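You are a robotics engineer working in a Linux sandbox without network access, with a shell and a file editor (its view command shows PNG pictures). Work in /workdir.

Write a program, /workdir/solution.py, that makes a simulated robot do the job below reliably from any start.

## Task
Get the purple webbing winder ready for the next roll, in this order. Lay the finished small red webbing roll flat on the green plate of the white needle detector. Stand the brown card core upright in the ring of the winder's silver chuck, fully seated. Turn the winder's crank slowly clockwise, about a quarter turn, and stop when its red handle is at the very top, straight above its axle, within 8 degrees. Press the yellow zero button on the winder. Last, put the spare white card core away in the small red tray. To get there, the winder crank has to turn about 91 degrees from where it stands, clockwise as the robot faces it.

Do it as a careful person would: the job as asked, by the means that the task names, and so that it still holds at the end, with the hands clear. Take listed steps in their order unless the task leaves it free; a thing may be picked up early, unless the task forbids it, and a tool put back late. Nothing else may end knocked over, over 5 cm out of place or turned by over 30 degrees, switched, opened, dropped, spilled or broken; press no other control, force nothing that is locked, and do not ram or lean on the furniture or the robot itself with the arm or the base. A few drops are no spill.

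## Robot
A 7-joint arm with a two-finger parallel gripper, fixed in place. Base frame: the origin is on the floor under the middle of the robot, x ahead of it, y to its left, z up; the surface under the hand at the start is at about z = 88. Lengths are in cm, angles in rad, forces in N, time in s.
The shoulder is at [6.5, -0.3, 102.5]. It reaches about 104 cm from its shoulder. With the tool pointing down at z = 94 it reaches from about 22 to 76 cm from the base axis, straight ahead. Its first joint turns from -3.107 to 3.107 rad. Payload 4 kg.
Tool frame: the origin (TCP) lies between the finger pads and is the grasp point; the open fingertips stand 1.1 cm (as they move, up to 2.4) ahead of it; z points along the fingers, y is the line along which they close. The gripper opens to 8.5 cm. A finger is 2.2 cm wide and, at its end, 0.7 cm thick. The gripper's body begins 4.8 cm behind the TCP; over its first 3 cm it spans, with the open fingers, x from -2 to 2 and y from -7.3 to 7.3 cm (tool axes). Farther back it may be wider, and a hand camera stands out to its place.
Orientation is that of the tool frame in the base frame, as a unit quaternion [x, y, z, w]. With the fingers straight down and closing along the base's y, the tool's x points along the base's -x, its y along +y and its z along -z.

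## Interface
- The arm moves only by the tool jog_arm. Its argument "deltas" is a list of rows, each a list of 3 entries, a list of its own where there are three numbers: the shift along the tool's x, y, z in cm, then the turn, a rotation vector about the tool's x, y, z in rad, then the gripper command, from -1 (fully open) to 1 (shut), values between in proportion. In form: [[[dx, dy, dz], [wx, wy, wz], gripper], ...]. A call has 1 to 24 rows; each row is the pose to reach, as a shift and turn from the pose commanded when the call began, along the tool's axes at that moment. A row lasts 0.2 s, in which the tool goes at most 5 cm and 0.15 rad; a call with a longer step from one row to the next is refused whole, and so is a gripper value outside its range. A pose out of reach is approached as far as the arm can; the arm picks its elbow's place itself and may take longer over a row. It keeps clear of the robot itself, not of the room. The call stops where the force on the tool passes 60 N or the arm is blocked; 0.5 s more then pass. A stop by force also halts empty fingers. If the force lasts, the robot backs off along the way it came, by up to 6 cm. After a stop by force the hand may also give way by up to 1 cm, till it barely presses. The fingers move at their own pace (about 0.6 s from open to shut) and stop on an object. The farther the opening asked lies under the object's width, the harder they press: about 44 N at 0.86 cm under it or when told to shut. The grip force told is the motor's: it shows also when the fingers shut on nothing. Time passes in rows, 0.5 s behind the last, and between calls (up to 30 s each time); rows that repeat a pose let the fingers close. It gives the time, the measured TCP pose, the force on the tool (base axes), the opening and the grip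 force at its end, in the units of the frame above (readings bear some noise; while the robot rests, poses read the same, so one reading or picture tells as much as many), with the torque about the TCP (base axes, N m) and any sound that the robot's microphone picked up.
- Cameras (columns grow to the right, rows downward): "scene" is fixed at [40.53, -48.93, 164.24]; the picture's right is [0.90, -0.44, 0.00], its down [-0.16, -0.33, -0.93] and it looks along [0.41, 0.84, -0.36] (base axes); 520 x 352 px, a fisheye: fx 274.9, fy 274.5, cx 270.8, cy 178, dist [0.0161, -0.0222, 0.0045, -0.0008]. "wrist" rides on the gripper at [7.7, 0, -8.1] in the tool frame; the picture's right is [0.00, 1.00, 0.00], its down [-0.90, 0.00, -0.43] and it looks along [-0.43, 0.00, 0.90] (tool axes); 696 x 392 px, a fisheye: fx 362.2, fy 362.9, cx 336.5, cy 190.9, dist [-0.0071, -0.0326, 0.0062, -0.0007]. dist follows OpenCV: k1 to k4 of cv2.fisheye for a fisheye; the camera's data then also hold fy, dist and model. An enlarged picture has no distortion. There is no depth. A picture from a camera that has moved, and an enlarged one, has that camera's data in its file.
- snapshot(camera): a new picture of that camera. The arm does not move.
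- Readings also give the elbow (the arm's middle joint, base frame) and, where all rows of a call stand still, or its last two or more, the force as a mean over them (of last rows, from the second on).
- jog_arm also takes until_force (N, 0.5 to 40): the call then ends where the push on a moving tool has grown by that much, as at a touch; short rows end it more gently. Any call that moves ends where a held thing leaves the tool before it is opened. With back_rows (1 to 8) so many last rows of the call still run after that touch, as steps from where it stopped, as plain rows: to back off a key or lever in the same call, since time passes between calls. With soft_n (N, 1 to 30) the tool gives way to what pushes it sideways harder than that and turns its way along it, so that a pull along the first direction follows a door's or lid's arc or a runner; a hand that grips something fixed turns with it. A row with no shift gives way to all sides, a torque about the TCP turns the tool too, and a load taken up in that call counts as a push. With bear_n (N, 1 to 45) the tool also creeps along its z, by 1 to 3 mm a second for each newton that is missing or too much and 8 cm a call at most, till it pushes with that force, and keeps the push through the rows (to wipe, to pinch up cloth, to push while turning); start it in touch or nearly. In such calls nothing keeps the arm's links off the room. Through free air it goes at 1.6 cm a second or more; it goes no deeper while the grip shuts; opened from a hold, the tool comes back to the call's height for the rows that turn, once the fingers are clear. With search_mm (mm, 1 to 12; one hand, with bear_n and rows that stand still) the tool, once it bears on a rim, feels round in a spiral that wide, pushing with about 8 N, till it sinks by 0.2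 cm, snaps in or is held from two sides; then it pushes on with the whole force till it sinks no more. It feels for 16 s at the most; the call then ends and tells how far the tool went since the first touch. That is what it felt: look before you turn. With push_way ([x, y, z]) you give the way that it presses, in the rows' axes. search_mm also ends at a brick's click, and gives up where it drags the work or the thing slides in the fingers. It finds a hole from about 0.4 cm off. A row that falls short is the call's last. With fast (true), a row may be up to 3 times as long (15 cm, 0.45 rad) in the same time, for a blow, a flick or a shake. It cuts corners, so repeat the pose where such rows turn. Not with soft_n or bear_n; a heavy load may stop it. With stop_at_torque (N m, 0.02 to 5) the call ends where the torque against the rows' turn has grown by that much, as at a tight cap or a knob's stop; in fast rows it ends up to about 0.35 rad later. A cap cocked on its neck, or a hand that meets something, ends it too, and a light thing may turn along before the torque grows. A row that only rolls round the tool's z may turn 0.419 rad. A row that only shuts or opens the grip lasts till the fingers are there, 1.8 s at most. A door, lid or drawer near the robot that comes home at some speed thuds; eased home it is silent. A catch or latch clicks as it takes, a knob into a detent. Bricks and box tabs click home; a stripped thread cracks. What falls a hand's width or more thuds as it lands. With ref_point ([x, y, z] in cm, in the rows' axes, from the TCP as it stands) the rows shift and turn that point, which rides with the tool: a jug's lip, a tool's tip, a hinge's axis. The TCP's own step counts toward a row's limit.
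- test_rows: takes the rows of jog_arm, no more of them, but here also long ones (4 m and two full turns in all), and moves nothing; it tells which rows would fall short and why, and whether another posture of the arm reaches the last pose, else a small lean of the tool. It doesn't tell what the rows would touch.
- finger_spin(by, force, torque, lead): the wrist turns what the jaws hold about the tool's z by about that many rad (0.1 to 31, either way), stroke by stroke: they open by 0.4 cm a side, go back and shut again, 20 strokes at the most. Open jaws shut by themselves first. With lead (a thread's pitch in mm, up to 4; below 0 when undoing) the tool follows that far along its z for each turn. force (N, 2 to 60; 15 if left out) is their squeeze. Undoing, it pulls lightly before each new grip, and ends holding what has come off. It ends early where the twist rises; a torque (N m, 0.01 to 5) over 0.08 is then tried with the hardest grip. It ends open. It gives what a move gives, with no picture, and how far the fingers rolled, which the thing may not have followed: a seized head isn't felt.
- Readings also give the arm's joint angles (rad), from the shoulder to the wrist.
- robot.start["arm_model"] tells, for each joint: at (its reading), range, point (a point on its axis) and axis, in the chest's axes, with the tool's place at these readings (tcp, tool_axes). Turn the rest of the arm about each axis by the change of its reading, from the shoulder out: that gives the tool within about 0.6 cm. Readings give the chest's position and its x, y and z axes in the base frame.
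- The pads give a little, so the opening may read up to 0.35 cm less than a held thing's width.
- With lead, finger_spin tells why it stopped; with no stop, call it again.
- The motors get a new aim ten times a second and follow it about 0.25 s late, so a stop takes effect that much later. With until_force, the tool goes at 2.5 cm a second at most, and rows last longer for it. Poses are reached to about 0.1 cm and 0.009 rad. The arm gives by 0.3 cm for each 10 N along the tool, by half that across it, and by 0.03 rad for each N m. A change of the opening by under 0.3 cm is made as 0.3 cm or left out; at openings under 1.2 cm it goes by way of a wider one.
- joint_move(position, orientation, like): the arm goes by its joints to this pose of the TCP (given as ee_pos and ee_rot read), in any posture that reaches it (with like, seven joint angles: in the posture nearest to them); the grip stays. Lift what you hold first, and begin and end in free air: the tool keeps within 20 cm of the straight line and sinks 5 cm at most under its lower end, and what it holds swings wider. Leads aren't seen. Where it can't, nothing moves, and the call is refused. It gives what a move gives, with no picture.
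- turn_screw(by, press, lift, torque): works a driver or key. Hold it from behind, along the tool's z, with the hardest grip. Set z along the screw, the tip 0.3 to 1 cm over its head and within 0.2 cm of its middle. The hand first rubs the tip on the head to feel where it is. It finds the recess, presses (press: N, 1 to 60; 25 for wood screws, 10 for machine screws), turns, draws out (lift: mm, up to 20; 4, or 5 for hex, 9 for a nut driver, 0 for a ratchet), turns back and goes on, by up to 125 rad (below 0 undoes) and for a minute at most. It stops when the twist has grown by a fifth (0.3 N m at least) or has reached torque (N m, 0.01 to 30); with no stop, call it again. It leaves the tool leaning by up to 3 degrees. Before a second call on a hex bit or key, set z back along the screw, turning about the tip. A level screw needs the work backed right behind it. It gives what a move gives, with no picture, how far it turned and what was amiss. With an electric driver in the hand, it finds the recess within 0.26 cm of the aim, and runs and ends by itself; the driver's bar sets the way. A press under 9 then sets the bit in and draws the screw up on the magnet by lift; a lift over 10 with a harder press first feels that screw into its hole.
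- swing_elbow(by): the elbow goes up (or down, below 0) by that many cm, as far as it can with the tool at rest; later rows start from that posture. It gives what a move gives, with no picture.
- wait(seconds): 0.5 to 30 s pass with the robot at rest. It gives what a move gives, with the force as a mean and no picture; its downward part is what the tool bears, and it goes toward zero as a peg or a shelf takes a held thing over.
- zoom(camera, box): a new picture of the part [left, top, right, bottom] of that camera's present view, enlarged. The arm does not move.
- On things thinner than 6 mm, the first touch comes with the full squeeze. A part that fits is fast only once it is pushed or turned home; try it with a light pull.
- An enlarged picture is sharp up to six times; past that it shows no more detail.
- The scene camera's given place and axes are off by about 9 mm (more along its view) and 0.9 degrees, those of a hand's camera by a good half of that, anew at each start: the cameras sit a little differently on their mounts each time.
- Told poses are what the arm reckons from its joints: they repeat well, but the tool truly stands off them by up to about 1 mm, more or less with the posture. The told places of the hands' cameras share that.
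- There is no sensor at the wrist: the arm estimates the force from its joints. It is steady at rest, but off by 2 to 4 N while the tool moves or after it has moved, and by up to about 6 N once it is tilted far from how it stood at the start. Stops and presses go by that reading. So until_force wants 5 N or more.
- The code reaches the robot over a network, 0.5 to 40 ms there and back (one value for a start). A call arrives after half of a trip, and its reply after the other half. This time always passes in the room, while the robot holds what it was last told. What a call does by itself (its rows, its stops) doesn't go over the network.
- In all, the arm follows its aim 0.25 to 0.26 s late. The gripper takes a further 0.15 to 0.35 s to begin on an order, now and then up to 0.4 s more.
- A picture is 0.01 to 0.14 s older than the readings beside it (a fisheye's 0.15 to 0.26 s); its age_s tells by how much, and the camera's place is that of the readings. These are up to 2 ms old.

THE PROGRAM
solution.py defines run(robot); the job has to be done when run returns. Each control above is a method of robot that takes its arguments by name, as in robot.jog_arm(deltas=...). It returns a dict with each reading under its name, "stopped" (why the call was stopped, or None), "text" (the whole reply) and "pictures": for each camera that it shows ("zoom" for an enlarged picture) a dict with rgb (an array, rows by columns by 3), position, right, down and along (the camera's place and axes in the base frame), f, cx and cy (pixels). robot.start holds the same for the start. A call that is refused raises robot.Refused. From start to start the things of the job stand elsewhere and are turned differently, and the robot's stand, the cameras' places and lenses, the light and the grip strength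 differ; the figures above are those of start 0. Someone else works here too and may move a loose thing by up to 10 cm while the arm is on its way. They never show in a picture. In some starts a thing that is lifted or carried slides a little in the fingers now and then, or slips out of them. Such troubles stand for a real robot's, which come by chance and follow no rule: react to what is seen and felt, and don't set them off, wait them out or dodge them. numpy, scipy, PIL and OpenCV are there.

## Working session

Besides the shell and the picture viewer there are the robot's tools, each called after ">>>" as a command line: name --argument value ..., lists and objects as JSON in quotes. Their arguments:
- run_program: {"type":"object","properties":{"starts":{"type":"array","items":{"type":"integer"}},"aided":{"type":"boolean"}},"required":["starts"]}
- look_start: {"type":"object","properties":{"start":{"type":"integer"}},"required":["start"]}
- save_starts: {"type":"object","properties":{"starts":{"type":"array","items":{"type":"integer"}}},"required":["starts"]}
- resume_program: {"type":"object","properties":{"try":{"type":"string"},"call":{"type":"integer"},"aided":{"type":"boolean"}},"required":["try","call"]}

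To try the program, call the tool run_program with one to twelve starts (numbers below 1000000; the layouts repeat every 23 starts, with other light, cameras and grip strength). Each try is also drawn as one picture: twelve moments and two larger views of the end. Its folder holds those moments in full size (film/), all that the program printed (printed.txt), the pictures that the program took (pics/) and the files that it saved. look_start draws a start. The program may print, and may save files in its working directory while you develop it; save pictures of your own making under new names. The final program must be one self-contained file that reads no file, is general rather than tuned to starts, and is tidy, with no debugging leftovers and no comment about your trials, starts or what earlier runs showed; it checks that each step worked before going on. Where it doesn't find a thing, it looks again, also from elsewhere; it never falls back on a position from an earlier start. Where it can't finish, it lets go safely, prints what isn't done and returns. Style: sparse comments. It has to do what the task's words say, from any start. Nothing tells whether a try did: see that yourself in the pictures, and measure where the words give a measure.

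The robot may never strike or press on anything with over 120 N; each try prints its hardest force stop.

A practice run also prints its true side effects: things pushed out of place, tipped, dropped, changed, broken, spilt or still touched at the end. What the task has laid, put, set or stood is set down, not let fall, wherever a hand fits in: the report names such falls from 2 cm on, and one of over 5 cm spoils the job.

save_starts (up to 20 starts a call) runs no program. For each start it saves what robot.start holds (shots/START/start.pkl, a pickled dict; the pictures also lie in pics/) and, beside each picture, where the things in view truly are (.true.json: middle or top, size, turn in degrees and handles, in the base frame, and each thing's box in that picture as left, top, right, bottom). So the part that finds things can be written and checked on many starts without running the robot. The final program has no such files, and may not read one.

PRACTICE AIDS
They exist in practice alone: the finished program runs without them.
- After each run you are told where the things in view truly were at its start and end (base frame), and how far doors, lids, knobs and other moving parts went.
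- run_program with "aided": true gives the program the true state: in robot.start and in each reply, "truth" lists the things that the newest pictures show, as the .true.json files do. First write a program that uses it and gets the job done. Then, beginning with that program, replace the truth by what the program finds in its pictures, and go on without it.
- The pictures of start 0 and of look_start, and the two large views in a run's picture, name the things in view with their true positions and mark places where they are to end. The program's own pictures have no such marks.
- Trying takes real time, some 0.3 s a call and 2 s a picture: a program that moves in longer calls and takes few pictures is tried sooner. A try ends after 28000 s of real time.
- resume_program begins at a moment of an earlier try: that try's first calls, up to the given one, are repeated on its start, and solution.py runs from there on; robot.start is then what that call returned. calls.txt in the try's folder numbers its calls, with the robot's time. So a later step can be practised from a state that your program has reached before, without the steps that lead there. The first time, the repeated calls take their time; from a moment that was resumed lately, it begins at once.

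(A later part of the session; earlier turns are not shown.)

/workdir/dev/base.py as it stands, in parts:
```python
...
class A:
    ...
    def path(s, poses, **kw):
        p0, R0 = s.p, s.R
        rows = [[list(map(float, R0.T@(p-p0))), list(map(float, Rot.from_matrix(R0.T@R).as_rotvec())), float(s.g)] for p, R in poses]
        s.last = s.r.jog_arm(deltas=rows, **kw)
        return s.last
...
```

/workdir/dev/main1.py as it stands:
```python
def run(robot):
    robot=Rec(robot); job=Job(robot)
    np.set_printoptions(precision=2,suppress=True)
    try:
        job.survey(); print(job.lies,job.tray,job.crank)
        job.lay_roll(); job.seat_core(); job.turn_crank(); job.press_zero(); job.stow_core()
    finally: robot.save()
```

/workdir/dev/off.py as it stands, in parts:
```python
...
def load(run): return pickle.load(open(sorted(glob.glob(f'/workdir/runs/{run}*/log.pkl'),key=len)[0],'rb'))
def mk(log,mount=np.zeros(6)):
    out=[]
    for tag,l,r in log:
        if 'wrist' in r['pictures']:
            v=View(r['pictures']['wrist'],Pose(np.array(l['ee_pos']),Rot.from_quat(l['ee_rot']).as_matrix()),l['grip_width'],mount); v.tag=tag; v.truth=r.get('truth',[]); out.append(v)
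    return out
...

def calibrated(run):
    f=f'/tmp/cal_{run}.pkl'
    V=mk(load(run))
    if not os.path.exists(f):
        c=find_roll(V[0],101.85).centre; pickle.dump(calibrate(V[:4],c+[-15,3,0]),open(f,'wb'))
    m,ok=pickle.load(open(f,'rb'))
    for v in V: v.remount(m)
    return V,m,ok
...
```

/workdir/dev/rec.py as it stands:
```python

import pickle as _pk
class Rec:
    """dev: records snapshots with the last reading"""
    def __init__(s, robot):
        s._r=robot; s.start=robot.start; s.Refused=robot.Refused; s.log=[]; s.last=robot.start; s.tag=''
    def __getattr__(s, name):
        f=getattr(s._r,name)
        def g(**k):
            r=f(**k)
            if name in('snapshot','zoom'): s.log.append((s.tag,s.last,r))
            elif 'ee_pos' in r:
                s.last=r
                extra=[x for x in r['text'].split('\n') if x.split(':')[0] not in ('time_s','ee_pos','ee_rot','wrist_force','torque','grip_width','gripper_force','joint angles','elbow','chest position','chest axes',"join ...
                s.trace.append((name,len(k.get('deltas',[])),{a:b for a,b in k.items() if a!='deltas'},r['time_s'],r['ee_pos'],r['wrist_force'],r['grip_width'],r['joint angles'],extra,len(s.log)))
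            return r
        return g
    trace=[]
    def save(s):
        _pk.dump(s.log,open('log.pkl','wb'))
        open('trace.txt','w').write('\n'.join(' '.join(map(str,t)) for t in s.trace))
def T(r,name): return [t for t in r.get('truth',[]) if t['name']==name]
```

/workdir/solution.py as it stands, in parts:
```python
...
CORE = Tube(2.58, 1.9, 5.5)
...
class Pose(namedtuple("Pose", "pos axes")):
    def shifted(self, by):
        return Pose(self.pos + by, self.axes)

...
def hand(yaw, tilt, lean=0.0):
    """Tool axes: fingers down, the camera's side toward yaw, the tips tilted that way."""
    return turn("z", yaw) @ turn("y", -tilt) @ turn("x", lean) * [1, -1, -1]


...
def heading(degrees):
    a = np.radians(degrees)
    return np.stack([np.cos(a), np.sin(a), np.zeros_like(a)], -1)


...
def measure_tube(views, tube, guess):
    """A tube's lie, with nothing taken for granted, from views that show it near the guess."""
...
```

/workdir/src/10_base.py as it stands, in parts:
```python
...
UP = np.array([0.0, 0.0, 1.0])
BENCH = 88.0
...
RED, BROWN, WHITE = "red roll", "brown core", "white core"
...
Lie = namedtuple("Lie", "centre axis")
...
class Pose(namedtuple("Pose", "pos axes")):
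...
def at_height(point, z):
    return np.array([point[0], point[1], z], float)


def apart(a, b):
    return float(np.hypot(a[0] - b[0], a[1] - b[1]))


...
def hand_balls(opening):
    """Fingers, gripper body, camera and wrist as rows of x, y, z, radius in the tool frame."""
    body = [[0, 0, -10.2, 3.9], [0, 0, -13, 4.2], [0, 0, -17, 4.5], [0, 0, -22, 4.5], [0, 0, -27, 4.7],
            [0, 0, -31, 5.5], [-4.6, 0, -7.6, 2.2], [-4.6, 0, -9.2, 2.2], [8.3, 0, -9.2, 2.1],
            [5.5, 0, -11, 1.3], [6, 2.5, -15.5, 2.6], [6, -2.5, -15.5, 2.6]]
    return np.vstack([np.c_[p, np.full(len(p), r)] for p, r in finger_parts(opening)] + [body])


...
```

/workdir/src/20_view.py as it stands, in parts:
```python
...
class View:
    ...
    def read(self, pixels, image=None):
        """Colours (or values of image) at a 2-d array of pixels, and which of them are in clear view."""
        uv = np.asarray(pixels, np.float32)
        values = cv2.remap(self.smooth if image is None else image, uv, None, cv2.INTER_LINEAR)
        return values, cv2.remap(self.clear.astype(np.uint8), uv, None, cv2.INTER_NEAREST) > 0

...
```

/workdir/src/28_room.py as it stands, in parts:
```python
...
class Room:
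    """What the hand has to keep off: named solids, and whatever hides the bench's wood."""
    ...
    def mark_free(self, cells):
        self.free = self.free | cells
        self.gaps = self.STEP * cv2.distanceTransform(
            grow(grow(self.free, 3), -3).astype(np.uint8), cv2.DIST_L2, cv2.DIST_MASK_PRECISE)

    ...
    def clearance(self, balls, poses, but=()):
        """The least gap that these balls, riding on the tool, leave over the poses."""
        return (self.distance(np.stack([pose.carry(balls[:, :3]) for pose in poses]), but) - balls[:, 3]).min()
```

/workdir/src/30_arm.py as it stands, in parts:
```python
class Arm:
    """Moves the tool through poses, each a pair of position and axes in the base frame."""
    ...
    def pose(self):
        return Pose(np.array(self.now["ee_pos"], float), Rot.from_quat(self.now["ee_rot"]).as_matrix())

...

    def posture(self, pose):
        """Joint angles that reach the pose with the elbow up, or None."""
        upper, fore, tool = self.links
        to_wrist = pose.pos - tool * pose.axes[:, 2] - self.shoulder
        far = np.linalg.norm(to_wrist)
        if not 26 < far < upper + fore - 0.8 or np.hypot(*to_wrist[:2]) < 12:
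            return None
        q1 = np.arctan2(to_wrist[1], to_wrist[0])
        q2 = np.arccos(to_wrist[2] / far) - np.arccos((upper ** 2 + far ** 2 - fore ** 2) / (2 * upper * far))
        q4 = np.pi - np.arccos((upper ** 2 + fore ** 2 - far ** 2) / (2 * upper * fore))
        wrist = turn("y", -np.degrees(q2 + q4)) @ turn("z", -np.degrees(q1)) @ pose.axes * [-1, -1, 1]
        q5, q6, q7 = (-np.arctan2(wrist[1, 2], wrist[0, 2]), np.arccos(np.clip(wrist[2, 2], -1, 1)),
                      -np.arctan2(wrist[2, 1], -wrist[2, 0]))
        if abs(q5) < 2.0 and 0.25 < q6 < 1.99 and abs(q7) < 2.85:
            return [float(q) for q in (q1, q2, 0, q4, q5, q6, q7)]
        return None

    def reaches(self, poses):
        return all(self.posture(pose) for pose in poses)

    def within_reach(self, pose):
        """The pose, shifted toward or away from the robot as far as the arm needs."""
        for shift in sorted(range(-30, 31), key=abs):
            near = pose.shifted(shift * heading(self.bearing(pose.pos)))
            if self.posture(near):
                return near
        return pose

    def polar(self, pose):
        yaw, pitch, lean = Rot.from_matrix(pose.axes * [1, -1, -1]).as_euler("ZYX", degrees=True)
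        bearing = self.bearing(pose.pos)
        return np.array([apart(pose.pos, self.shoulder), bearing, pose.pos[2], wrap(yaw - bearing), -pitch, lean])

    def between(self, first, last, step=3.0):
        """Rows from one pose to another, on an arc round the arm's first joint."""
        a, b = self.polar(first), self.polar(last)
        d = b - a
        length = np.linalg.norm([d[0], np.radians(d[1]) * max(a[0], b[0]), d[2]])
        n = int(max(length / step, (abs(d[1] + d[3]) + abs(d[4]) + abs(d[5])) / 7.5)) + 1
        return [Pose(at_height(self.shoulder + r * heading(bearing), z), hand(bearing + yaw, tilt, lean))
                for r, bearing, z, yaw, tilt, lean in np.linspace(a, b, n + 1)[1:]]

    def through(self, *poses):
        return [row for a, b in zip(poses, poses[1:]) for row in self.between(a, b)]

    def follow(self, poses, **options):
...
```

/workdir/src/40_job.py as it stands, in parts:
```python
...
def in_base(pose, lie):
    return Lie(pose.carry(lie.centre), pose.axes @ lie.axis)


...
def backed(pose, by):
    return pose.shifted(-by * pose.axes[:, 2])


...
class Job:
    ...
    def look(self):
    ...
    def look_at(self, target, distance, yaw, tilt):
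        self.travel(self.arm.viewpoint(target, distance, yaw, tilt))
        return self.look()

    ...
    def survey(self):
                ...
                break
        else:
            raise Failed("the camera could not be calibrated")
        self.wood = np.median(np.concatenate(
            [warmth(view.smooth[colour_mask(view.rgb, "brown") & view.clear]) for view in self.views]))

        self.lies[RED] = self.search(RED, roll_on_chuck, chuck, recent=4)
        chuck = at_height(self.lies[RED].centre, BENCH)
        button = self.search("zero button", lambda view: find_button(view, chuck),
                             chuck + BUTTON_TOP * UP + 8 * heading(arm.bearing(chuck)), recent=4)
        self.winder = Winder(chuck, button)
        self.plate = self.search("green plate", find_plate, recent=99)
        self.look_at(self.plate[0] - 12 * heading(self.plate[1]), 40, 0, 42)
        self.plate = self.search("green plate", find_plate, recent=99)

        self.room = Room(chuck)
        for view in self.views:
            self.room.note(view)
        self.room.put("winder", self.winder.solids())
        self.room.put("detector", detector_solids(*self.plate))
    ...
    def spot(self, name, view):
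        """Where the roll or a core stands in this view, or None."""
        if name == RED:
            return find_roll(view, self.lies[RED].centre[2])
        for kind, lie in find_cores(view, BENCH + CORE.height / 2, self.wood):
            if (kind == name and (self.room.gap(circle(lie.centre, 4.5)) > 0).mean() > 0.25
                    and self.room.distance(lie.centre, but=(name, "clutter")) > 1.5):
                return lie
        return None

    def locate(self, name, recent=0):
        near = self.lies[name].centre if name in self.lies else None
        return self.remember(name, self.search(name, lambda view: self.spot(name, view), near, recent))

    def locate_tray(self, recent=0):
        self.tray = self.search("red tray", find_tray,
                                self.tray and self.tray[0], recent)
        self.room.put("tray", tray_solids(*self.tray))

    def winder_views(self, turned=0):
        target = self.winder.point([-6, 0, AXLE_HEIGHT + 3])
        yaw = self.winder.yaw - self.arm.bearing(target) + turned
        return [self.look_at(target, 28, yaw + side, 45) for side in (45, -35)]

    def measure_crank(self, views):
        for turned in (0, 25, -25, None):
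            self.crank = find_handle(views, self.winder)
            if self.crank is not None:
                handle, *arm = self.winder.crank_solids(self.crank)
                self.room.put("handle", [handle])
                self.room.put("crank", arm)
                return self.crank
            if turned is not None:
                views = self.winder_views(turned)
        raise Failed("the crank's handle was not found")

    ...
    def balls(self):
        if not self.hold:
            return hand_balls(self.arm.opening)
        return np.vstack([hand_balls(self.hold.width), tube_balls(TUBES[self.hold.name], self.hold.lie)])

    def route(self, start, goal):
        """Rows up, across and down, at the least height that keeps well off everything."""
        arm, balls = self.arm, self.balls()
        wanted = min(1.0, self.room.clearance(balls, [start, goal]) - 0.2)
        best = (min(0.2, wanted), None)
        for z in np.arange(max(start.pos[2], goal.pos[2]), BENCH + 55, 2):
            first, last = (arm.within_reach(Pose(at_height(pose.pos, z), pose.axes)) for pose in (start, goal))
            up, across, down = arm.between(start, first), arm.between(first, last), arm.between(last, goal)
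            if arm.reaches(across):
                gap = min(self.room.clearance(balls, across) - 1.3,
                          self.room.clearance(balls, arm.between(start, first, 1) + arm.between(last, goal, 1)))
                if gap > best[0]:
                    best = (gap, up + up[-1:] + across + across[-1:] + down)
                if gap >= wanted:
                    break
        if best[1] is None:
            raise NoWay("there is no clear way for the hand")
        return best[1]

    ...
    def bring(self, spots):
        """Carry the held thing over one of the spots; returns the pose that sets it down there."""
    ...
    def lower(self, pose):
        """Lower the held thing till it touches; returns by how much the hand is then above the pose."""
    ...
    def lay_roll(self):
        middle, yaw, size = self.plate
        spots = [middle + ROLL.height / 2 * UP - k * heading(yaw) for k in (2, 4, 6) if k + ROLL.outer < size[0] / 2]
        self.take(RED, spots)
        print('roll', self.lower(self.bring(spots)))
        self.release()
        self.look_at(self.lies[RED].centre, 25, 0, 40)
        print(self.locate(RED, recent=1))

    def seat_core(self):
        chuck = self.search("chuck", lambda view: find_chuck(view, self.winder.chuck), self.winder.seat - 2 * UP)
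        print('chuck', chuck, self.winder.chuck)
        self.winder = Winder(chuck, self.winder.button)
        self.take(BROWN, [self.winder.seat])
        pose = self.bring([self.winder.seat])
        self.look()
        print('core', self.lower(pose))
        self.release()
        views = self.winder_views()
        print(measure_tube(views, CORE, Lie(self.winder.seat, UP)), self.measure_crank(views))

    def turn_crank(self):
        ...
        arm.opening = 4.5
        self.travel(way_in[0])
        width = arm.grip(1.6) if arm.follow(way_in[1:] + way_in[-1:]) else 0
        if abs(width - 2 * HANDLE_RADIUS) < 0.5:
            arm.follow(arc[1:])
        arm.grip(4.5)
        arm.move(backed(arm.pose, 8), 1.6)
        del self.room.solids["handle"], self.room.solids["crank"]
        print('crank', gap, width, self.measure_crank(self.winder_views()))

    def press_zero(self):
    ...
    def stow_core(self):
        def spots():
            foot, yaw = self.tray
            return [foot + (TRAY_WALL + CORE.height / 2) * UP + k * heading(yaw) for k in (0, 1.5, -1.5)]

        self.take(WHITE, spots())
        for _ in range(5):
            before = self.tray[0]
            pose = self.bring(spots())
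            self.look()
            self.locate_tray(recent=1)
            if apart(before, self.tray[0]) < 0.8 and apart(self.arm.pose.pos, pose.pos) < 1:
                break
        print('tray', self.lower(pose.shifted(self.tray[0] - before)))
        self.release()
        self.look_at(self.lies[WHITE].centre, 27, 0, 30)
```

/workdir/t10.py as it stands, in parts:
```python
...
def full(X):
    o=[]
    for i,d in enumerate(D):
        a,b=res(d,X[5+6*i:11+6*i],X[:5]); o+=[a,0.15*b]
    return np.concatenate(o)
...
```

View /workdir/v/a.png

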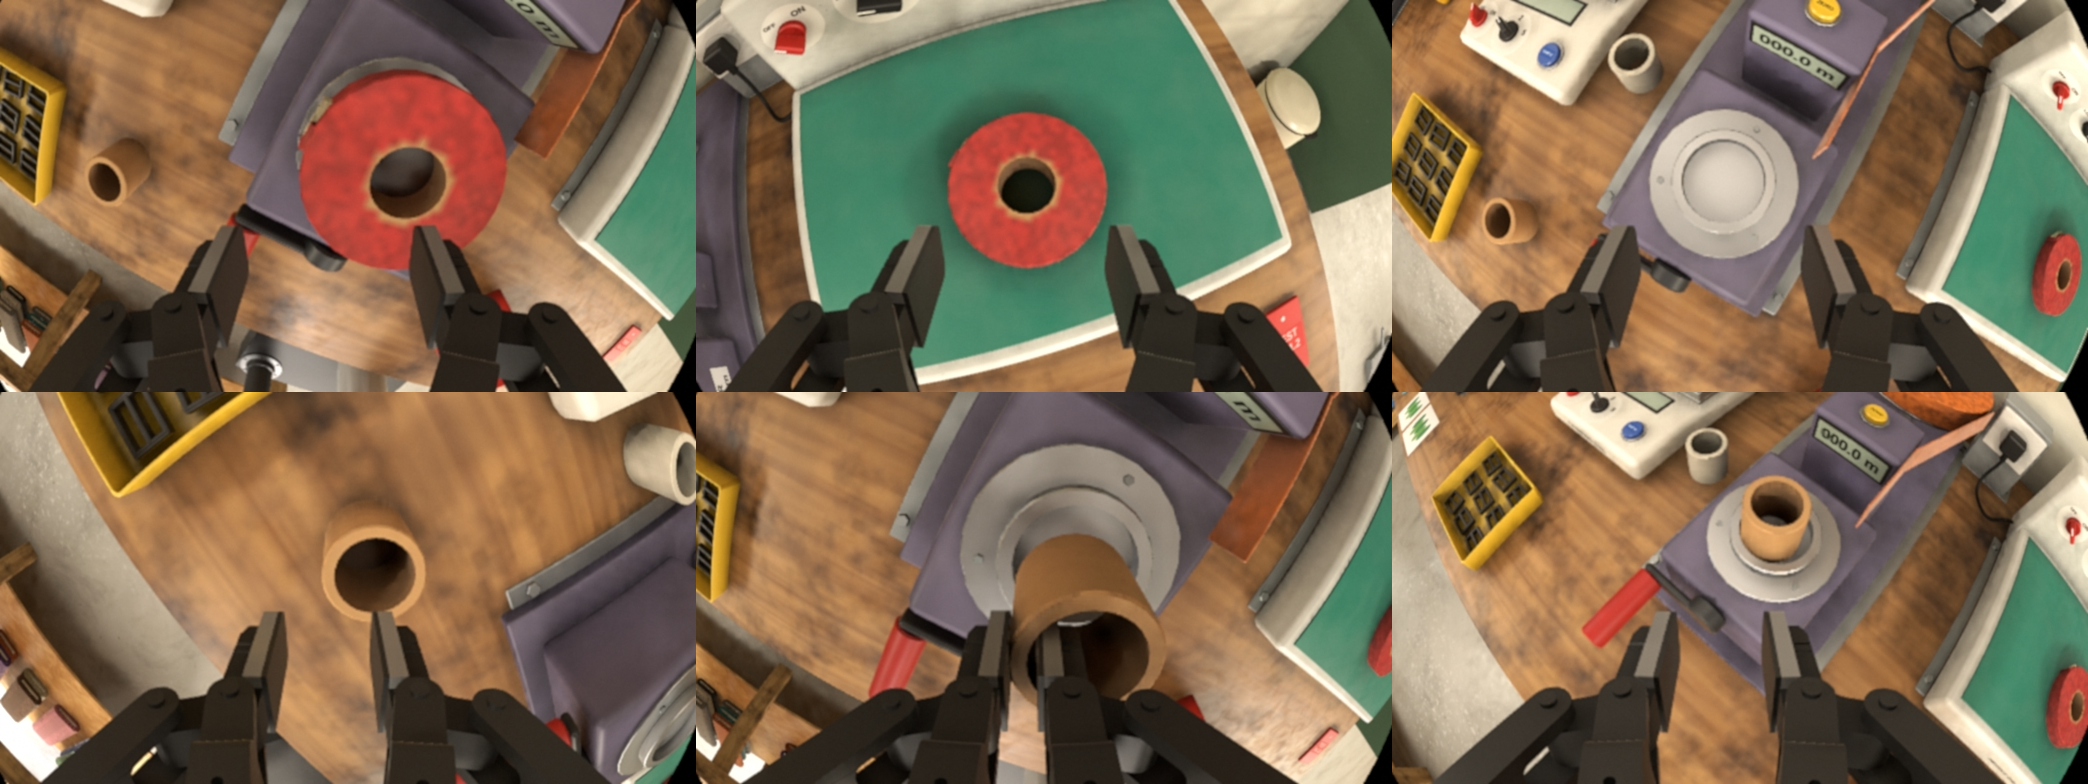

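```bash
cd /workdir
cat > dev/layouts.py <<'E'
import json,glob,pickle,re,numpy as np
L={}
for s in range(23):
    th=[]
    for f in glob.glob(f'/workdir/shots/{s}/pics/*.true.json'): th+=json.load(open(f))['things']
    d={}
    for t in th:
        k=t['name']; p=t.get('centre',t.get('top'))
        if k=='card core':
            d.setdefault('cores',[]); 
            if p not in d['cores']: d['cores'].append(p)
        elif k=='red tray': d['tray']=(p,t['yaw'])
        elif k=='small webbing roll': d['chuck']=p
    L[s]=d
if __name__=='__main__':
    for s,d in L.items(): print(s,d)
E
python3 dev/layouts.py
```

```text
0 {'chuck': [55.8, 27.0, 101.8], 'cores': [[39.4, 30.4, 90.7], [38.0, 44.0, 90.7]], 'tray': ([37.9, -23.1, 90.7], -12.0)}
1 {'chuck': [60.8, 22.0, 101.8], 'cores': [[33.2, 39.5, 90.7], [54.4, 40.8, 90.7]], 'tray': ([43.8, -22.5, 90.7], -113.0)}
2 {'chuck': [55.8, 32.0, 101.8], 'cores': [[47.6, 53.9, 90.7], [28.5, 48.0, 90.7]], 'tray': ([35.3, 6.0, 90.7], -60.0)}
3 {'chuck': [50.8, 27.0, 101.8], 'cores': [[28.4, 52.7, 90.7], [30.9, 32.2, 90.7]], 'tray': ([38.4, -6.2, 90.7], -131.0)}
4 {'chuck': [50.8, 27.0, 101.8], 'cores': [[34.9, 46.8, 90.7], [58.0, 42.8, 90.7]], 'tray': ([32.6, -1.3, 90.7], -124.0)}
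5 {'chuck': [55.8, 22.0, 101.8], 'cores': [[37.6, 43.3, 90.7], [40.3, 30.1, 90.7]], 'tray': ([47.0, -11.3, 90.7], -177.0)}
6 {'chuck': [60.8, 27.0, 101.8], 'cores': [[43.0, 48.3, 90.7], [54.7, 49.4, 90.7]], 'tray': ([36.7, -18.6, 90.7], -161.0)}
7 {'chuck': [50.8, 27.0, 101.8], 'cores': [[35.8, 23.4, 90.7], [25.2, 52.5, 90.7]], 'tray': ([33.7, -10.3, 90.7], -109.0)}
8 {'chuck': [50.8, 27.0, 101.8], 'cores': [[23.2, 46.8, 90.7], [65.1, 42.4, 90.7]], 'tray': ([27.7, 18.0, 90.7], 92.0)}
9 {'chuck': [60.8, 32.0, 101.8], 'cores': [[41.4, 36.4, 90.7], [42.6, 56.6, 90.7]], 'tray': ([37.3, -6.6, 90.7], -33.0)}
10 {'chuck': [50.8, 27.0, 101.8], 'cores': [[31.3, 30.9, 90.7], [29.9, 39.6, 90.7]], 'tray': ([38.5, -0.2, 90.7], 96.0)}
11 {'chuck': [50.8, 27.0, 101.8], 'cores': [[28.2, 38.0, 90.7], [39.6, 45.7, 90.7]], 'tray': ([33.8, 13.4, 90.7], 19.0)}
12 {'chuck': [60.8, 27.0, 101.8], 'cores': [[37.9, 16.1, 90.7], [50.9, 41.4, 90.7]], 'tray': ([37.9, 0.0, 90.7], 29.0)}
13 {'chuck': [50.8, 27.0, 101.8], 'cores': [[25.6, 40.1, 90.7], [35.9, 38.4, 90.7]], 'tray': ([27.0, 6.6, 90.7], -105.0)}
14 {'chuck': [55.8, 27.0, 101.8], 'cores': [[28.3, 36.2, 90.7], [44.4, 49.3, 90.7]], 'tray': ([38.9, -2.4, 90.7], 98.0)}
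15 {'chuck': [60.8, 22.0, 101.8], 'cores': [[40.0, 27.5, 90.7], [65.6, 36.8, 90.7]], 'tray': ([38.8, -6.3, 90.7], 38.0)}
16 {'chuck': [60.8, 27.0, 101.8], 'cores': [[41.1, 28.5, 90.7], [53.4, 48.7, 90.7]], 'tray': ([54.3, 5.6, 90.7], -6.0)}
17 {'chuck': [50.8, 27.0, 101.8], 'cores': [[32.9, 40.5, 90.7], [24.3, 41.4, 90.7]], 'tray': ([42.2, -12.6, 90.7], -167.0)}
18 {'chuck': [60.8, 27.0, 101.8], 'cores': [[55.0, 56.7, 90.7], [49.5, 47.6, 90.7]], 'tray': ([41.8, 22.0, 90.7], 109.0)}
19 {'chuck': [60.8, 32.0, 101.8], 'cores': [[32.4, 54.0, 90.7], [42.9, 48.9, 90.7]], 'tray': ([44.2, 13.0, 90.7], -172.0)}
20 {'chuck': [55.8, 27.0, 101.8], 'cores': [[43.0, 26.8, 90.7], [30.3, 44.5, 90.7]], 'tray': ([39.0, -13.4, 90.7], 168.0)}
21 {'chuck': [50.8, 27.0, 101.8], 'cores': [[23.4, 47.7, 90.7], [36.4, 22.7, 90.7]], 'tray': ([29.4, 0.4, 90.7], -159.0)}
22 {'chuck': [50.8, 22.0, 101.8], 'cores': [[29.2, 40.8, 90.7], [25.3, 28.5, 90.7]], 'tray': ([44.2, -17.9, 90.7], 97.0)}
```

```bash
cd /workdir && cat > dev/mock.py <<'E'
exec(open('/workdir/dev/off.py').read())
sys.path.insert(0,'/workdir/dev'); from layouts import L
import time,traceback
class Bot:
    class Refused(Exception): pass
    def __init__(s,n):
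        s.start=pickle.load(open(f'/workdir/shots/{n}/start.pkl','rb')); s.now=dict(s.start); s.rows=0; s.calls=0; s.bad=0; s.width=None; s.mingap=9
    def reply(s,p,R,w,text=''):
        s.now=dict(ee_pos=list(p),ee_rot=list(Rot.from_matrix(R).as_quat()),grip_width=w,stopped=None,text=text,wrist_force=[0,0,0]); s.calls+=1; return s.now
    def joint_move(s,position,orientation,like): return s.reply(position,Rot.from_quat(orientation).as_matrix(),s.now['grip_width'])
    def jog_arm(s,deltas,until_force=None,**k):
        p0=np.array(s.now['ee_pos']); R0=Rot.from_quat(s.now['ee_rot']).as_matrix(); p,R=p0,R0
        assert 1<=len(deltas)<=24
        for d,w,g in deltas:
            p2=p0+R0@d; R2=R0@Rot.from_rotvec(w).as_matrix()
            assert np.linalg.norm(p2-p)<=5 and Rot.from_matrix(R.T@R2).magnitude()<=.15,(np.linalg.norm(p2-p),Rot.from_matrix(R.T@R2).magnitude())
            p,R=p2,R2; s.rows+=1
            if s.calls>2 and not s.job.arm.posture(Pose(p,R)): s.bad+=1
            j=s.job
            if until_force and j.hold and in_base(Pose(p,R),j.hold.lie).centre[2]<s.floor(j)+.1:
                r=s.reply(p,R,s.now['grip_width']); r['stopped']='force'; return r
        w=(1-g)*4.25
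        j=s.job
        if w<.01 or abs(w-1.6)<.01:
            if s.width is None: 
                s.width=2.6 if w>1 else 3.6 if apart(p,s.T[RED])<5 else .8 if min(apart(p,s.T[BROWN]),apart(p,s.T[WHITE]))<4 else 0
                if w>1: s.crank=90
            w=s.width
        else:
            if s.width and j.hold: s.T[j.hold.name]=in_base(Pose(p,R),j.hold.lie).centre
            s.width=None
        return s.reply(p,R,w,'heard: click' if until_force and w==0 else '')
    def floor(s,j): return {RED:95.55,BROWN:102.15,WHITE:91.1}[j.hold.name]
class FV:
    smooth=rgb=np.full((4,4,3),(170,120,70),np.uint8); clear=np.ones((4,4),bool)
    def hide(s,*a): pass
def setup(n,lay):
    g=globals(); bot=Bot(n); c=at_height(lay['chuck'],88)
    bot.T={RED:c+13.85*UP,BROWN:at_height(lay['cores'][0],90.75),WHITE:at_height(lay['cores'][1],90.75)}; bot.crank=-1.1
    g['calibrate']=lambda *a:(np.zeros(6),True)
    g['find_roll']=lambda *a:Lie(bot.T[RED],UP)
    g['find_button']=lambda *a:c+[15,0,16.9]
    g['find_plate']=lambda *a:(c+[16,-45,6.3],0.,np.array([26.5,38.5]))
    g['find_tray']=lambda *a:(at_height(lay['tray'][0],88),lay['tray'][1])
    g['find_chuck']=lambda *a:c
    g['find_handle']=lambda *a:bot.crank
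    g['find_cores']=lambda *a:[(k,Lie(bot.T[k],UP)) for k in(BROWN,WHITE)]
    g['measure_tube']=lambda v,t,guess:guess
    Arm.look=lambda s,m:FV()
    def note(room,view):
        if room.free.any(): return
        q=room.grid-c; x,y=q[...,0],q[...,1]
        room.mark_free((x>-32)&(y>-72)&~((x>-2)&(x<34)&(y>20)&(y<45))&~((abs(x+19)<8.5)&(abs(y-40)<6.5)))
    Room.note=note
    job=Job(bot); bot.job=job
    return bot,job
if __name__=='__main__':
  for n in map(int,sys.argv[1:]) if sys.argv[1:] else range(23):
    bot,job=setup(n,L[n]); t=time.time()
    pg=job.plan_grip
    def plan(name,spots):
        g,rows=pg(name,spots); p=job.arm.polar(g.pose)
        print(f'   {name} yaw {p[3]:.0f} tilt {p[4]:.0f} gap {job.room.clearance(hand_balls(g.opening),[g.pose,backed(g.pose,2)],[name]):.1f} aside {apart(rows[-1].pos,g.pose.pos):.1f}',end=';',file=sys.stderr); return g,rows
    job.plan_grip=plan
    import io,contextlib
    try:
        with contextlib.redirect_stdout(io.StringIO()):
            job.survey(); job.lay_roll(); job.seat_core(); job.turn_crank(); job.press_zero(); job.stow_core()
        r='ok'
    except Exception as e: r='FAIL '+repr(e)+str([f.name for f in traceback.extract_tb(e.__traceback__)])
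    print('\n',n,r,'rows',bot.rows,'calls',bot.calls,'bad',bot.bad,round(time.time()-t,1),file=sys.stderr)
E
python3 dev/mock.py 2>&1
```

```text
   red roll yaw -2 tilt -0 gap 0.9 aside 2.0;   brown core yaw 31 tilt 24 gap 1.2 aside 4.5;
 0 FAIL NoWay('there is no clear way for the hand')['<module>', 'turn_crank', 'travel', 'route'] rows 289 calls 30 bad 0 3.0
   red roll yaw 5 tilt -0 gap 0.9 aside 2.0;   brown core yaw 7 tilt -0 gap 1.6 aside 0.0;
 1 FAIL NoWay('there is no clear way for the hand')['<module>', 'turn_crank', 'travel', 'route'] rows 303 calls 30 bad 0 1.9
   red roll yaw -6 tilt -0 gap 0.9 aside 2.0;   brown core yaw -36 tilt -0 gap 2.9 aside 0.0;   white core yaw -2 tilt -0 gap 1.6 aside 0.0;
 2 ok rows 572 calls 57 bad 0 3.5
   red roll yaw -5 tilt -0 gap 0.9 aside 2.0;   brown core yaw -5 tilt -0 gap 2.9 aside 0.0;
 3 FAIL NoWay('there is no clear way for the hand')['<module>', 'turn_crank', 'travel', 'route'] rows 302 calls 31 bad 0 2.2
   red roll yaw -5 tilt -0 gap 0.9 aside 2.0;   brown core yaw -1 tilt -0 gap 2.9 aside 0.0;
 4 FAIL NoWay('there is no clear way for the hand')['<module>', 'turn_crank', 'travel', 'route'] rows 295 calls 31 bad 0 2.4
   red roll yaw 2 tilt -0 gap 0.9 aside 2.0;   brown core yaw 4 tilt -0 gap 2.9 aside 0.0;   white core yaw 1 tilt -0 gap 2.9 aside 0.0;
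 5 ok rows 573 calls 57 bad 0 3.3
   red roll yaw 0 tilt -0 gap 0.9 aside 2.0;   brown core yaw 5 tilt -0 gap 2.9 aside 0.0;   white core yaw -2 tilt 12 gap 2.5 aside 0.0;
 6 ok rows 587 calls 57 bad 0 2.4
   red roll yaw -5 tilt -0 gap 0.9 aside 2.0;   brown core yaw 3 tilt -0 gap 1.8 aside 0.0;
 7 FAIL NoWay('there is no clear way for the hand')['<module>', 'turn_crank', 'travel', 'route'] rows 287 calls 31 bad 0 2.0
   red roll yaw -5 tilt -0 gap 0.9 aside 2.0;   brown core yaw -7 tilt -0 gap 1.6 aside 0.0;
 8 FAIL NoWay('there is no clear way for the hand')['<module>', 'turn_crank', 'travel', 'route'] rows 301 calls 31 bad 0 2.1
   red roll yaw 42 tilt -0 gap 0.9 aside 2.0;   brown core yaw 2 tilt 24 gap 1.6 aside 2.0;   white core yaw 16 tilt -0 gap 2.9 aside 0.0;
 9 ok rows 594 calls 58 bad 0 3.3
   red roll yaw -5 tilt -0 gap 0.9 aside 2.0;   brown core yaw 6 tilt 12 gap 1.4 aside 2.0;
 10 FAIL NoWay('there is no clear way for the hand')['<module>', 'turn_crank', 'travel', 'route'] rows 293 calls 31 bad 0 2.6
   red roll yaw -5 tilt -0 gap 0.9 aside 2.0;   brown core yaw -3 tilt -0 gap 2.5 aside 0.0;
 11 FAIL NoWay('there is no clear way for the hand')['<module>', 'turn_crank', 'travel', 'route'] rows 294 calls 31 bad 0 2.8
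   red roll yaw 0 tilt -0 gap 0.9 aside 2.0;   brown core yaw -0 tilt -0 gap 2.9 aside 0.0;   white core yaw 0 tilt -0 gap 2.8 aside 2.0;
 12 ok rows 576 calls 57 bad 0 3.9
   red roll yaw -5 tilt -0 gap 0.9 aside 2.0;   brown core yaw -1 tilt -0 gap 1.7 aside 0.0;
 13 FAIL NoWay('there is no clear way for the hand')['<module>', 'turn_crank', 'travel', 'route'] rows 301 calls 31 bad 0 3.1
   red roll yaw -2 tilt -0 gap 0.9 aside 2.0;   brown core yaw 5 tilt -0 gap 1.6 aside 0.0;
 14 FAIL NoWay('there is no clear way for the hand')['<module>', 'turn_crank', 'travel', 'route'] rows 293 calls 30 bad 0 2.9
   red roll yaw 5 tilt -0 gap 0.9 aside 2.0;   brown core yaw -6 tilt -0 gap 1.3 aside 2.0;
 15 FAIL NoWay('there is no clear way for the hand')['<module>', 'turn_crank', 'travel', 'route'] rows 298 calls 30 bad 0 2.6
   red roll yaw 0 tilt -0 gap 0.9 aside 2.0;   brown core yaw 3 tilt -0 gap 1.9 aside 0.0;   white core yaw 28 tilt -0 gap 2.8 aside 0.0;
 16 ok rows 580 calls 57 bad 0 3.5
   red roll yaw -5 tilt -0 gap 0.9 aside 2.0;   brown core yaw 1 tilt -0 gap 1.5 aside 0.0;
 17 FAIL NoWay('there is no clear way for the hand')['<module>', 'turn_crank', 'travel', 'route'] rows 291 calls 31 bad 0 2.8
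   red roll yaw 0 tilt -0 gap 0.9 aside 2.0;   brown core yaw 24 tilt 12 gap 1.6 aside 1.0;   white core yaw -1 tilt -0 gap 2.9 aside 0.0;
 18 ok rows 571 calls 56 bad 0 2.5
   red roll yaw 42 tilt -0 gap 0.9 aside 2.0;   brown core yaw -2 tilt -0 gap 1.6 aside 0.0;   white core yaw 5 tilt -0 gap 2.9 aside 0.0;
 19 ok rows 594 calls 57 bad 0 4.4
   red roll yaw -2 tilt -0 gap 0.9 aside 2.0;   brown core yaw -18 tilt 12 gap 1.3 aside 4.5;
 20 FAIL NoWay('there is no clear way for the hand')['<module>', 'turn_crank', 'travel', 'route'] rows 289 calls 30 bad 0 3.4
   red roll yaw -5 tilt -0 gap 0.9 aside 2.0;   brown core yaw -7 tilt -0 gap 1.6 aside 0.0;
 21 FAIL NoWay('there is no clear way for the hand')['<module>', 'turn_crank', 'travel', 'route'] rows 300 calls 31 bad 0 3.0
   red roll yaw -0 tilt -0 gap 0.9 aside 2.0;   brown core yaw 2 tilt -0 gap 2.9 aside 0.0;
 22 FAIL NoWay('there is no clear way for the hand')['<module>', 'turn_crank', 'travel', 'route'] rows 297 calls 31 bad 0 2.8
```

```bash
cd /workdir && cat > t11.py <<'E'
exec(open('dev/mock.py').read().split("if __name__")[0])
bot,job=setup(4,L[4])
r0=job.route
def route(a,b):
    try: return r0(a,b)
    except NoWay:
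        arm=job.arm; print(arm.polar(a),arm.polar(b),np.round(arm.posture(a),2),np.round(arm.posture(b),2))
        for z in (max(a.pos[2],b.pos[2]),118,126):
            f,l=(arm.within_reach(Pose(at_height(p.pos,z),p.axes)) for p in (a,b)); ac=arm.between(f,l)
            print(z,arm.polar(f),arm.polar(l),[int(bool(arm.posture(p))) for p in ac],job.room.clearance(job.balls(),ac),job.room.clearance(job.balls(),arm.between(l,b,1)))
        raise
job.route=route
job.survey(); job.lay_roll(); job.seat_core(); job.turn_crank()
E
python3 t11.py 2>&1 | grep -v '^ '
```

```text
roll 0.0
Lie(centre=array([ 64.8 , -18.  ,  95.55]), axis=array([0., 0., 1.]))
chuck [50.8 27.  88. ] [50.8 27.  88. ]
core 0.0
Lie(centre=array([ 50.8 ,  27.  , 102.15]), axis=array([0., 0., 1.])) -1.1
[ 44.95  45.77 115.72 -80.77  45.     0.  ] [ 47.78  53.41 102.65 -35.    17.21 -48.36] [ 1.28  0.38  0.    1.32  0.74  1.7  -1.89] [ 1.31  0.81  0.    1.07  0.65  1.88 -1.12]
115.71976635825925 [ 44.95  45.77 115.72 -80.77  45.     0.  ] [ 47.78  53.41 115.72 -35.    17.21 -48.36] [1, 1, 1, 1, 1, 1, 1, 1, 1, 1, 1, 0, 0, 0, 0, 0, 0, 0] 13.705200587124562 4.4791535676591545
118 [ 44.95  45.77 118.   -80.77  45.     0.  ] [ 47.78  53.41 118.   -35.    17.21 -48.36] [1, 1, 1, 1, 1, 1, 1, 1, 1, 0, 0, 0, 0, 0, 0, 0, 0, 0] 15.35645724159015 4.4791535676591545
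126 [ 44.95  45.77 126.   -80.77  45.     0.  ] [ 47.78  53.41 126.   -35.    17.21 -48.36] [1, 1, 0, 0, 0, 0, 0, 0, 0, 0, 0, 0, 0, 0, 0, 0, 0, 0] 21.773471642836565 4.4791535676591545
Traceback (most recent call last):
NoWay: there is no clear way for the hand
```

```bash
cd /workdir && python3 - <<'E'
s=open('src/30_arm.py').read()
s=s.replace('''    def posture(self, pose):
        """Joint angles that reach the pose with the elbow up, or None."""''','''    def posture(self, pose, slack=0.0):
        """Joint angles that reach the pose with the elbow up and some slack to the limits, or None."""''')
s=s.replace("if not 26 < far < upper + fore - 0.8 or np.hypot(*to_wrist[:2]) < 12:","if not 26 + slack < far < upper + fore - 0.8 - slack or np.hypot(*to_wrist[:2]) < 12 + slack:")
s=s.replace("if abs(q5) < 2.0 and 0.25 < q6 < 1.99 and abs(q7) < 2.85:","if min(2.0 - abs(q5), q6 - 0.25, 1.99 - q6, 2.85 - abs(q7)) > 0.04 * slack:")
a=s.index("    def within_reach"); b=s.index("    def polar")
s=s[:a]+'''    def within_reach(self, pose):
        """The pose, shifted toward or away from the robot and, failing that, turned as far as the arm needs."""
        r, bearing, z, *angles = self.polar(pose)
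        for share in np.linspace(0, 1, 6):
            eased = (1 - share) * np.array(angles) + [0, 35 * share, 0]
            for shift in sorted(range(-20, 21), key=abs):
                near = self.from_polar(r + shift, bearing, z, *eased)
                if self.posture(near, 1.0):
                    return near
        return pose

'''+s[b:]
s=s.replace('''        return [Pose(at_height(self.shoulder + r * heading(bearing), z), hand(bearing + yaw, tilt, lean))
                for r, bearing, z, yaw, tilt, lean in np.linspace(a, b, n + 1)[1:]]

    def through(self, *poses):
        return [row for a, b in zip(poses, poses[1:]) for row in self.between(a, b)]
''','''        return [self.from_polar(*row) for row in np.linspace(a, b, n + 1)[1:]]
''')
s=s.replace('''    def between(''','''    def from_polar(self, r, bearing, z, yaw, tilt, lean):
        return Pose(at_height(self.shoulder + r * heading(bearing), z), hand(bearing + yaw, tilt, lean))

    def between(''')
open('src/30_arm.py','w').write(s)
s=open('src/40_job.py').read()
s=s.replace("if arm.reaches(across):","if arm.reaches(up[1:] + across + down):")
open('src/40_job.py','w').write(s)
E
python3 dev/mock.py 2>&1 | sed 's/   red roll[^;]*;//'; cat src/*.py dev/rec.py dev/main1.py > solution.py
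```

```text
   brown core yaw 31 tilt 24 gap 1.2 aside 4.5;   white core yaw 4 tilt -0 gap 2.9 aside 0.0;
 0 ok rows 580 calls 57 bad 0 5.9
   brown core yaw 7 tilt -0 gap 1.6 aside 0.0;   white core yaw 3 tilt -0 gap 2.9 aside 0.0;
 1 ok rows 581 calls 56 bad 0 5.2
   brown core yaw -36 tilt -0 gap 2.9 aside 1.0;   white core yaw -2 tilt -0 gap 1.6 aside 0.0;
 2 ok rows 569 calls 56 bad 0 4.3
   brown core yaw -5 tilt -0 gap 2.9 aside 0.0;   white core yaw 20 tilt -0 gap 1.7 aside 0.0;
 3 ok rows 574 calls 58 bad 0 5.6
   brown core yaw -1 tilt -0 gap 2.9 aside 0.0;   white core yaw 49 tilt -0 gap 2.4 aside 0.0;
 4 ok rows 568 calls 58 bad 0 5.3
   brown core yaw 4 tilt -0 gap 2.9 aside 0.0;   white core yaw 1 tilt -0 gap 2.9 aside 0.0;
 5 ok rows 572 calls 56 bad 0 5.4
   brown core yaw 5 tilt -0 gap 2.9 aside 0.0;   white core yaw -2 tilt 12 gap 2.5 aside 0.0;
 6 ok rows 587 calls 57 bad 0 4.2
   brown core yaw 3 tilt -0 gap 1.8 aside 0.0;   white core yaw 7 tilt -0 gap 2.9 aside 0.0;
 7 ok rows 579 calls 58 bad 0 4.9
   brown core yaw -7 tilt -0 gap 1.6 aside 0.0;   white core yaw 38 tilt 12 gap 2.1 aside 1.0;
 8 ok rows 565 calls 57 bad 0 3.3
   brown core yaw 2 tilt 24 gap 1.6 aside 2.0;   white core yaw 16 tilt -0 gap 2.9 aside 1.0;
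 9 ok rows 594 calls 58 bad 0 3.1
   brown core yaw 6 tilt 12 gap 1.4 aside 2.0;   white core yaw -2 tilt -0 gap 2.9 aside 0.0;
 10 ok rows 567 calls 58 bad 0 3.7
   brown core yaw -3 tilt -0 gap 2.5 aside 0.0;   white core yaw 4 tilt -0 gap 2.9 aside 0.0;
 11 ok rows 567 calls 58 bad 0 3.3
   brown core yaw -0 tilt -0 gap 2.9 aside 0.0;   white core yaw 0 tilt -0 gap 2.8 aside 2.0;
 12 ok rows 575 calls 57 bad 0 2.7
   brown core yaw -1 tilt -0 gap 1.7 aside 0.0;   white core yaw 5 tilt -0 gap 2.9 aside 0.0;
 13 ok rows 568 calls 58 bad 0 4.1
   brown core yaw 5 tilt -0 gap 1.6 aside 0.0;   white core yaw -5 tilt -0 gap 2.9 aside 0.0;
 14 ok rows 570 calls 57 bad 0 4.1
   brown core yaw -6 tilt -0 gap 1.3 aside 2.0;   white core yaw 27 tilt 12 gap 1.6 aside 0.0;
 15 ok rows 564 calls 56 bad 0 4.0
   brown core yaw 3 tilt -0 gap 1.9 aside 0.0;   white core yaw 28 tilt -0 gap 2.8 aside 2.0;
 16 ok rows 577 calls 57 bad 0 4.1
   brown core yaw 1 tilt -0 gap 1.5 aside 0.0;   white core yaw -3 tilt -0 gap 2.5 aside 0.0;
 17 ok rows 576 calls 58 bad 0 4.6
   brown core yaw 24 tilt 12 gap 1.6 aside 2.0;   white core yaw -1 tilt -0 gap 2.9 aside 0.0;
 18 ok rows 568 calls 56 bad 0 2.5
   brown core yaw -2 tilt -0 gap 1.6 aside 0.0;   white core yaw 5 tilt -0 gap 2.9 aside 0.0;
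 19 ok rows 594 calls 57 bad 0 3.1
   brown core yaw -18 tilt 12 gap 1.3 aside 4.5;   white core yaw 1 tilt -0 gap 2.9 aside 0.0;
 20 ok rows 581 calls 57 bad 0 3.5
   brown core yaw -7 tilt -0 gap 1.6 aside 0.0;   white core yaw -3 tilt 24 gap 1.4 aside 2.0;
 21 ok rows 565 calls 57 bad 0 3.2
   brown core yaw 2 tilt -0 gap 2.9 aside 0.0;   white core yaw -22 tilt -0 gap 2.6 aside 0.0;
 22 ok rows 578 calls 58 bad 0 3.4
```

```bash
cd /workdir && python3 - <<'E'
s=open('dev/rec.py').read()
s=s.replace("extra,len(s.log)))","extra,len(s.log),[(t['name'][-4:],t['centre'],t.get('tilt')) for t in r.get('truth',[]) if t['name'] in('card core','small webbing roll','red tray')]))\n                s.states.append((r['time_s'],r['ee_pos'],r['ee_rot'],r['grip_width'],r.get('truth',[])))")
s=s.replace("    trace=[]","    trace=[]; states=[]").replace("        open('trace.txt'","        _pk.dump(s.states,open('states.pkl','wb'))\n        open('trace.txt'")
open('dev/rec.py','w').write(s)
s=open('src/40_job.py').read()
s=s.replace("        print(self.locate(RED, recent=1))","        self.locate(RED, recent=1)").replace("        print('chuck', chuck, self.winder.chuck)\n","")
s=s.replace("print('roll', self.lower(self.bring(spots)))","pose = self.bring(spots)\n        self.look()\n        print('roll %.2f' % self.lower(pose))")
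s=s.replace("print('core', self.lower(pose))","print('core %.2f' % self.lower(pose))").replace("print('tray', self.lower(pose.shifted(self.tray[0] - before)))","print('tray %.2f' % self.lower(pose.shifted(self.tray[0] - before)))")
s=s.replace("print(measure_tube(views, CORE, Lie(self.winder.seat, UP)), self.measure_crank(views))","print(*measure_tube(views, CORE, Lie(self.winder.seat, UP)), round(self.measure_crank(views), 1))")
s=s.replace("print('crank', gap, width, self.measure_crank(self.winder_views()))","print('crank %.1f %.1f %.1f' % (gap, width, self.measure_crank(self.winder_views())))")
open('src/40_job.py','w').write(s)
E
cat > dev/main1.py <<'E'
def run(robot):
    robot=Rec(robot); job=Job(robot)
    np.set_printoptions(precision=2,suppress=True)
    try:
        job.survey()
        job.lay_roll(); job.seat_core(); job.turn_crank(); job.press_zero(); job.stow_core()
    except Failed as e:
        print('FAILED',e)
        try:
            job.look(); job.arm.opening=8.5; job.look_at(at_height(job.arm.pose.pos,88),35,0,25); job.look_at(at_height(job.arm.pose.pos,88),35,60,35)
        except Failed as e: print(e)
    finally: robot.save()
E
cat src/*.py dev/rec.py dev/main1.py > solution.py
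```

```text
(no output)
```

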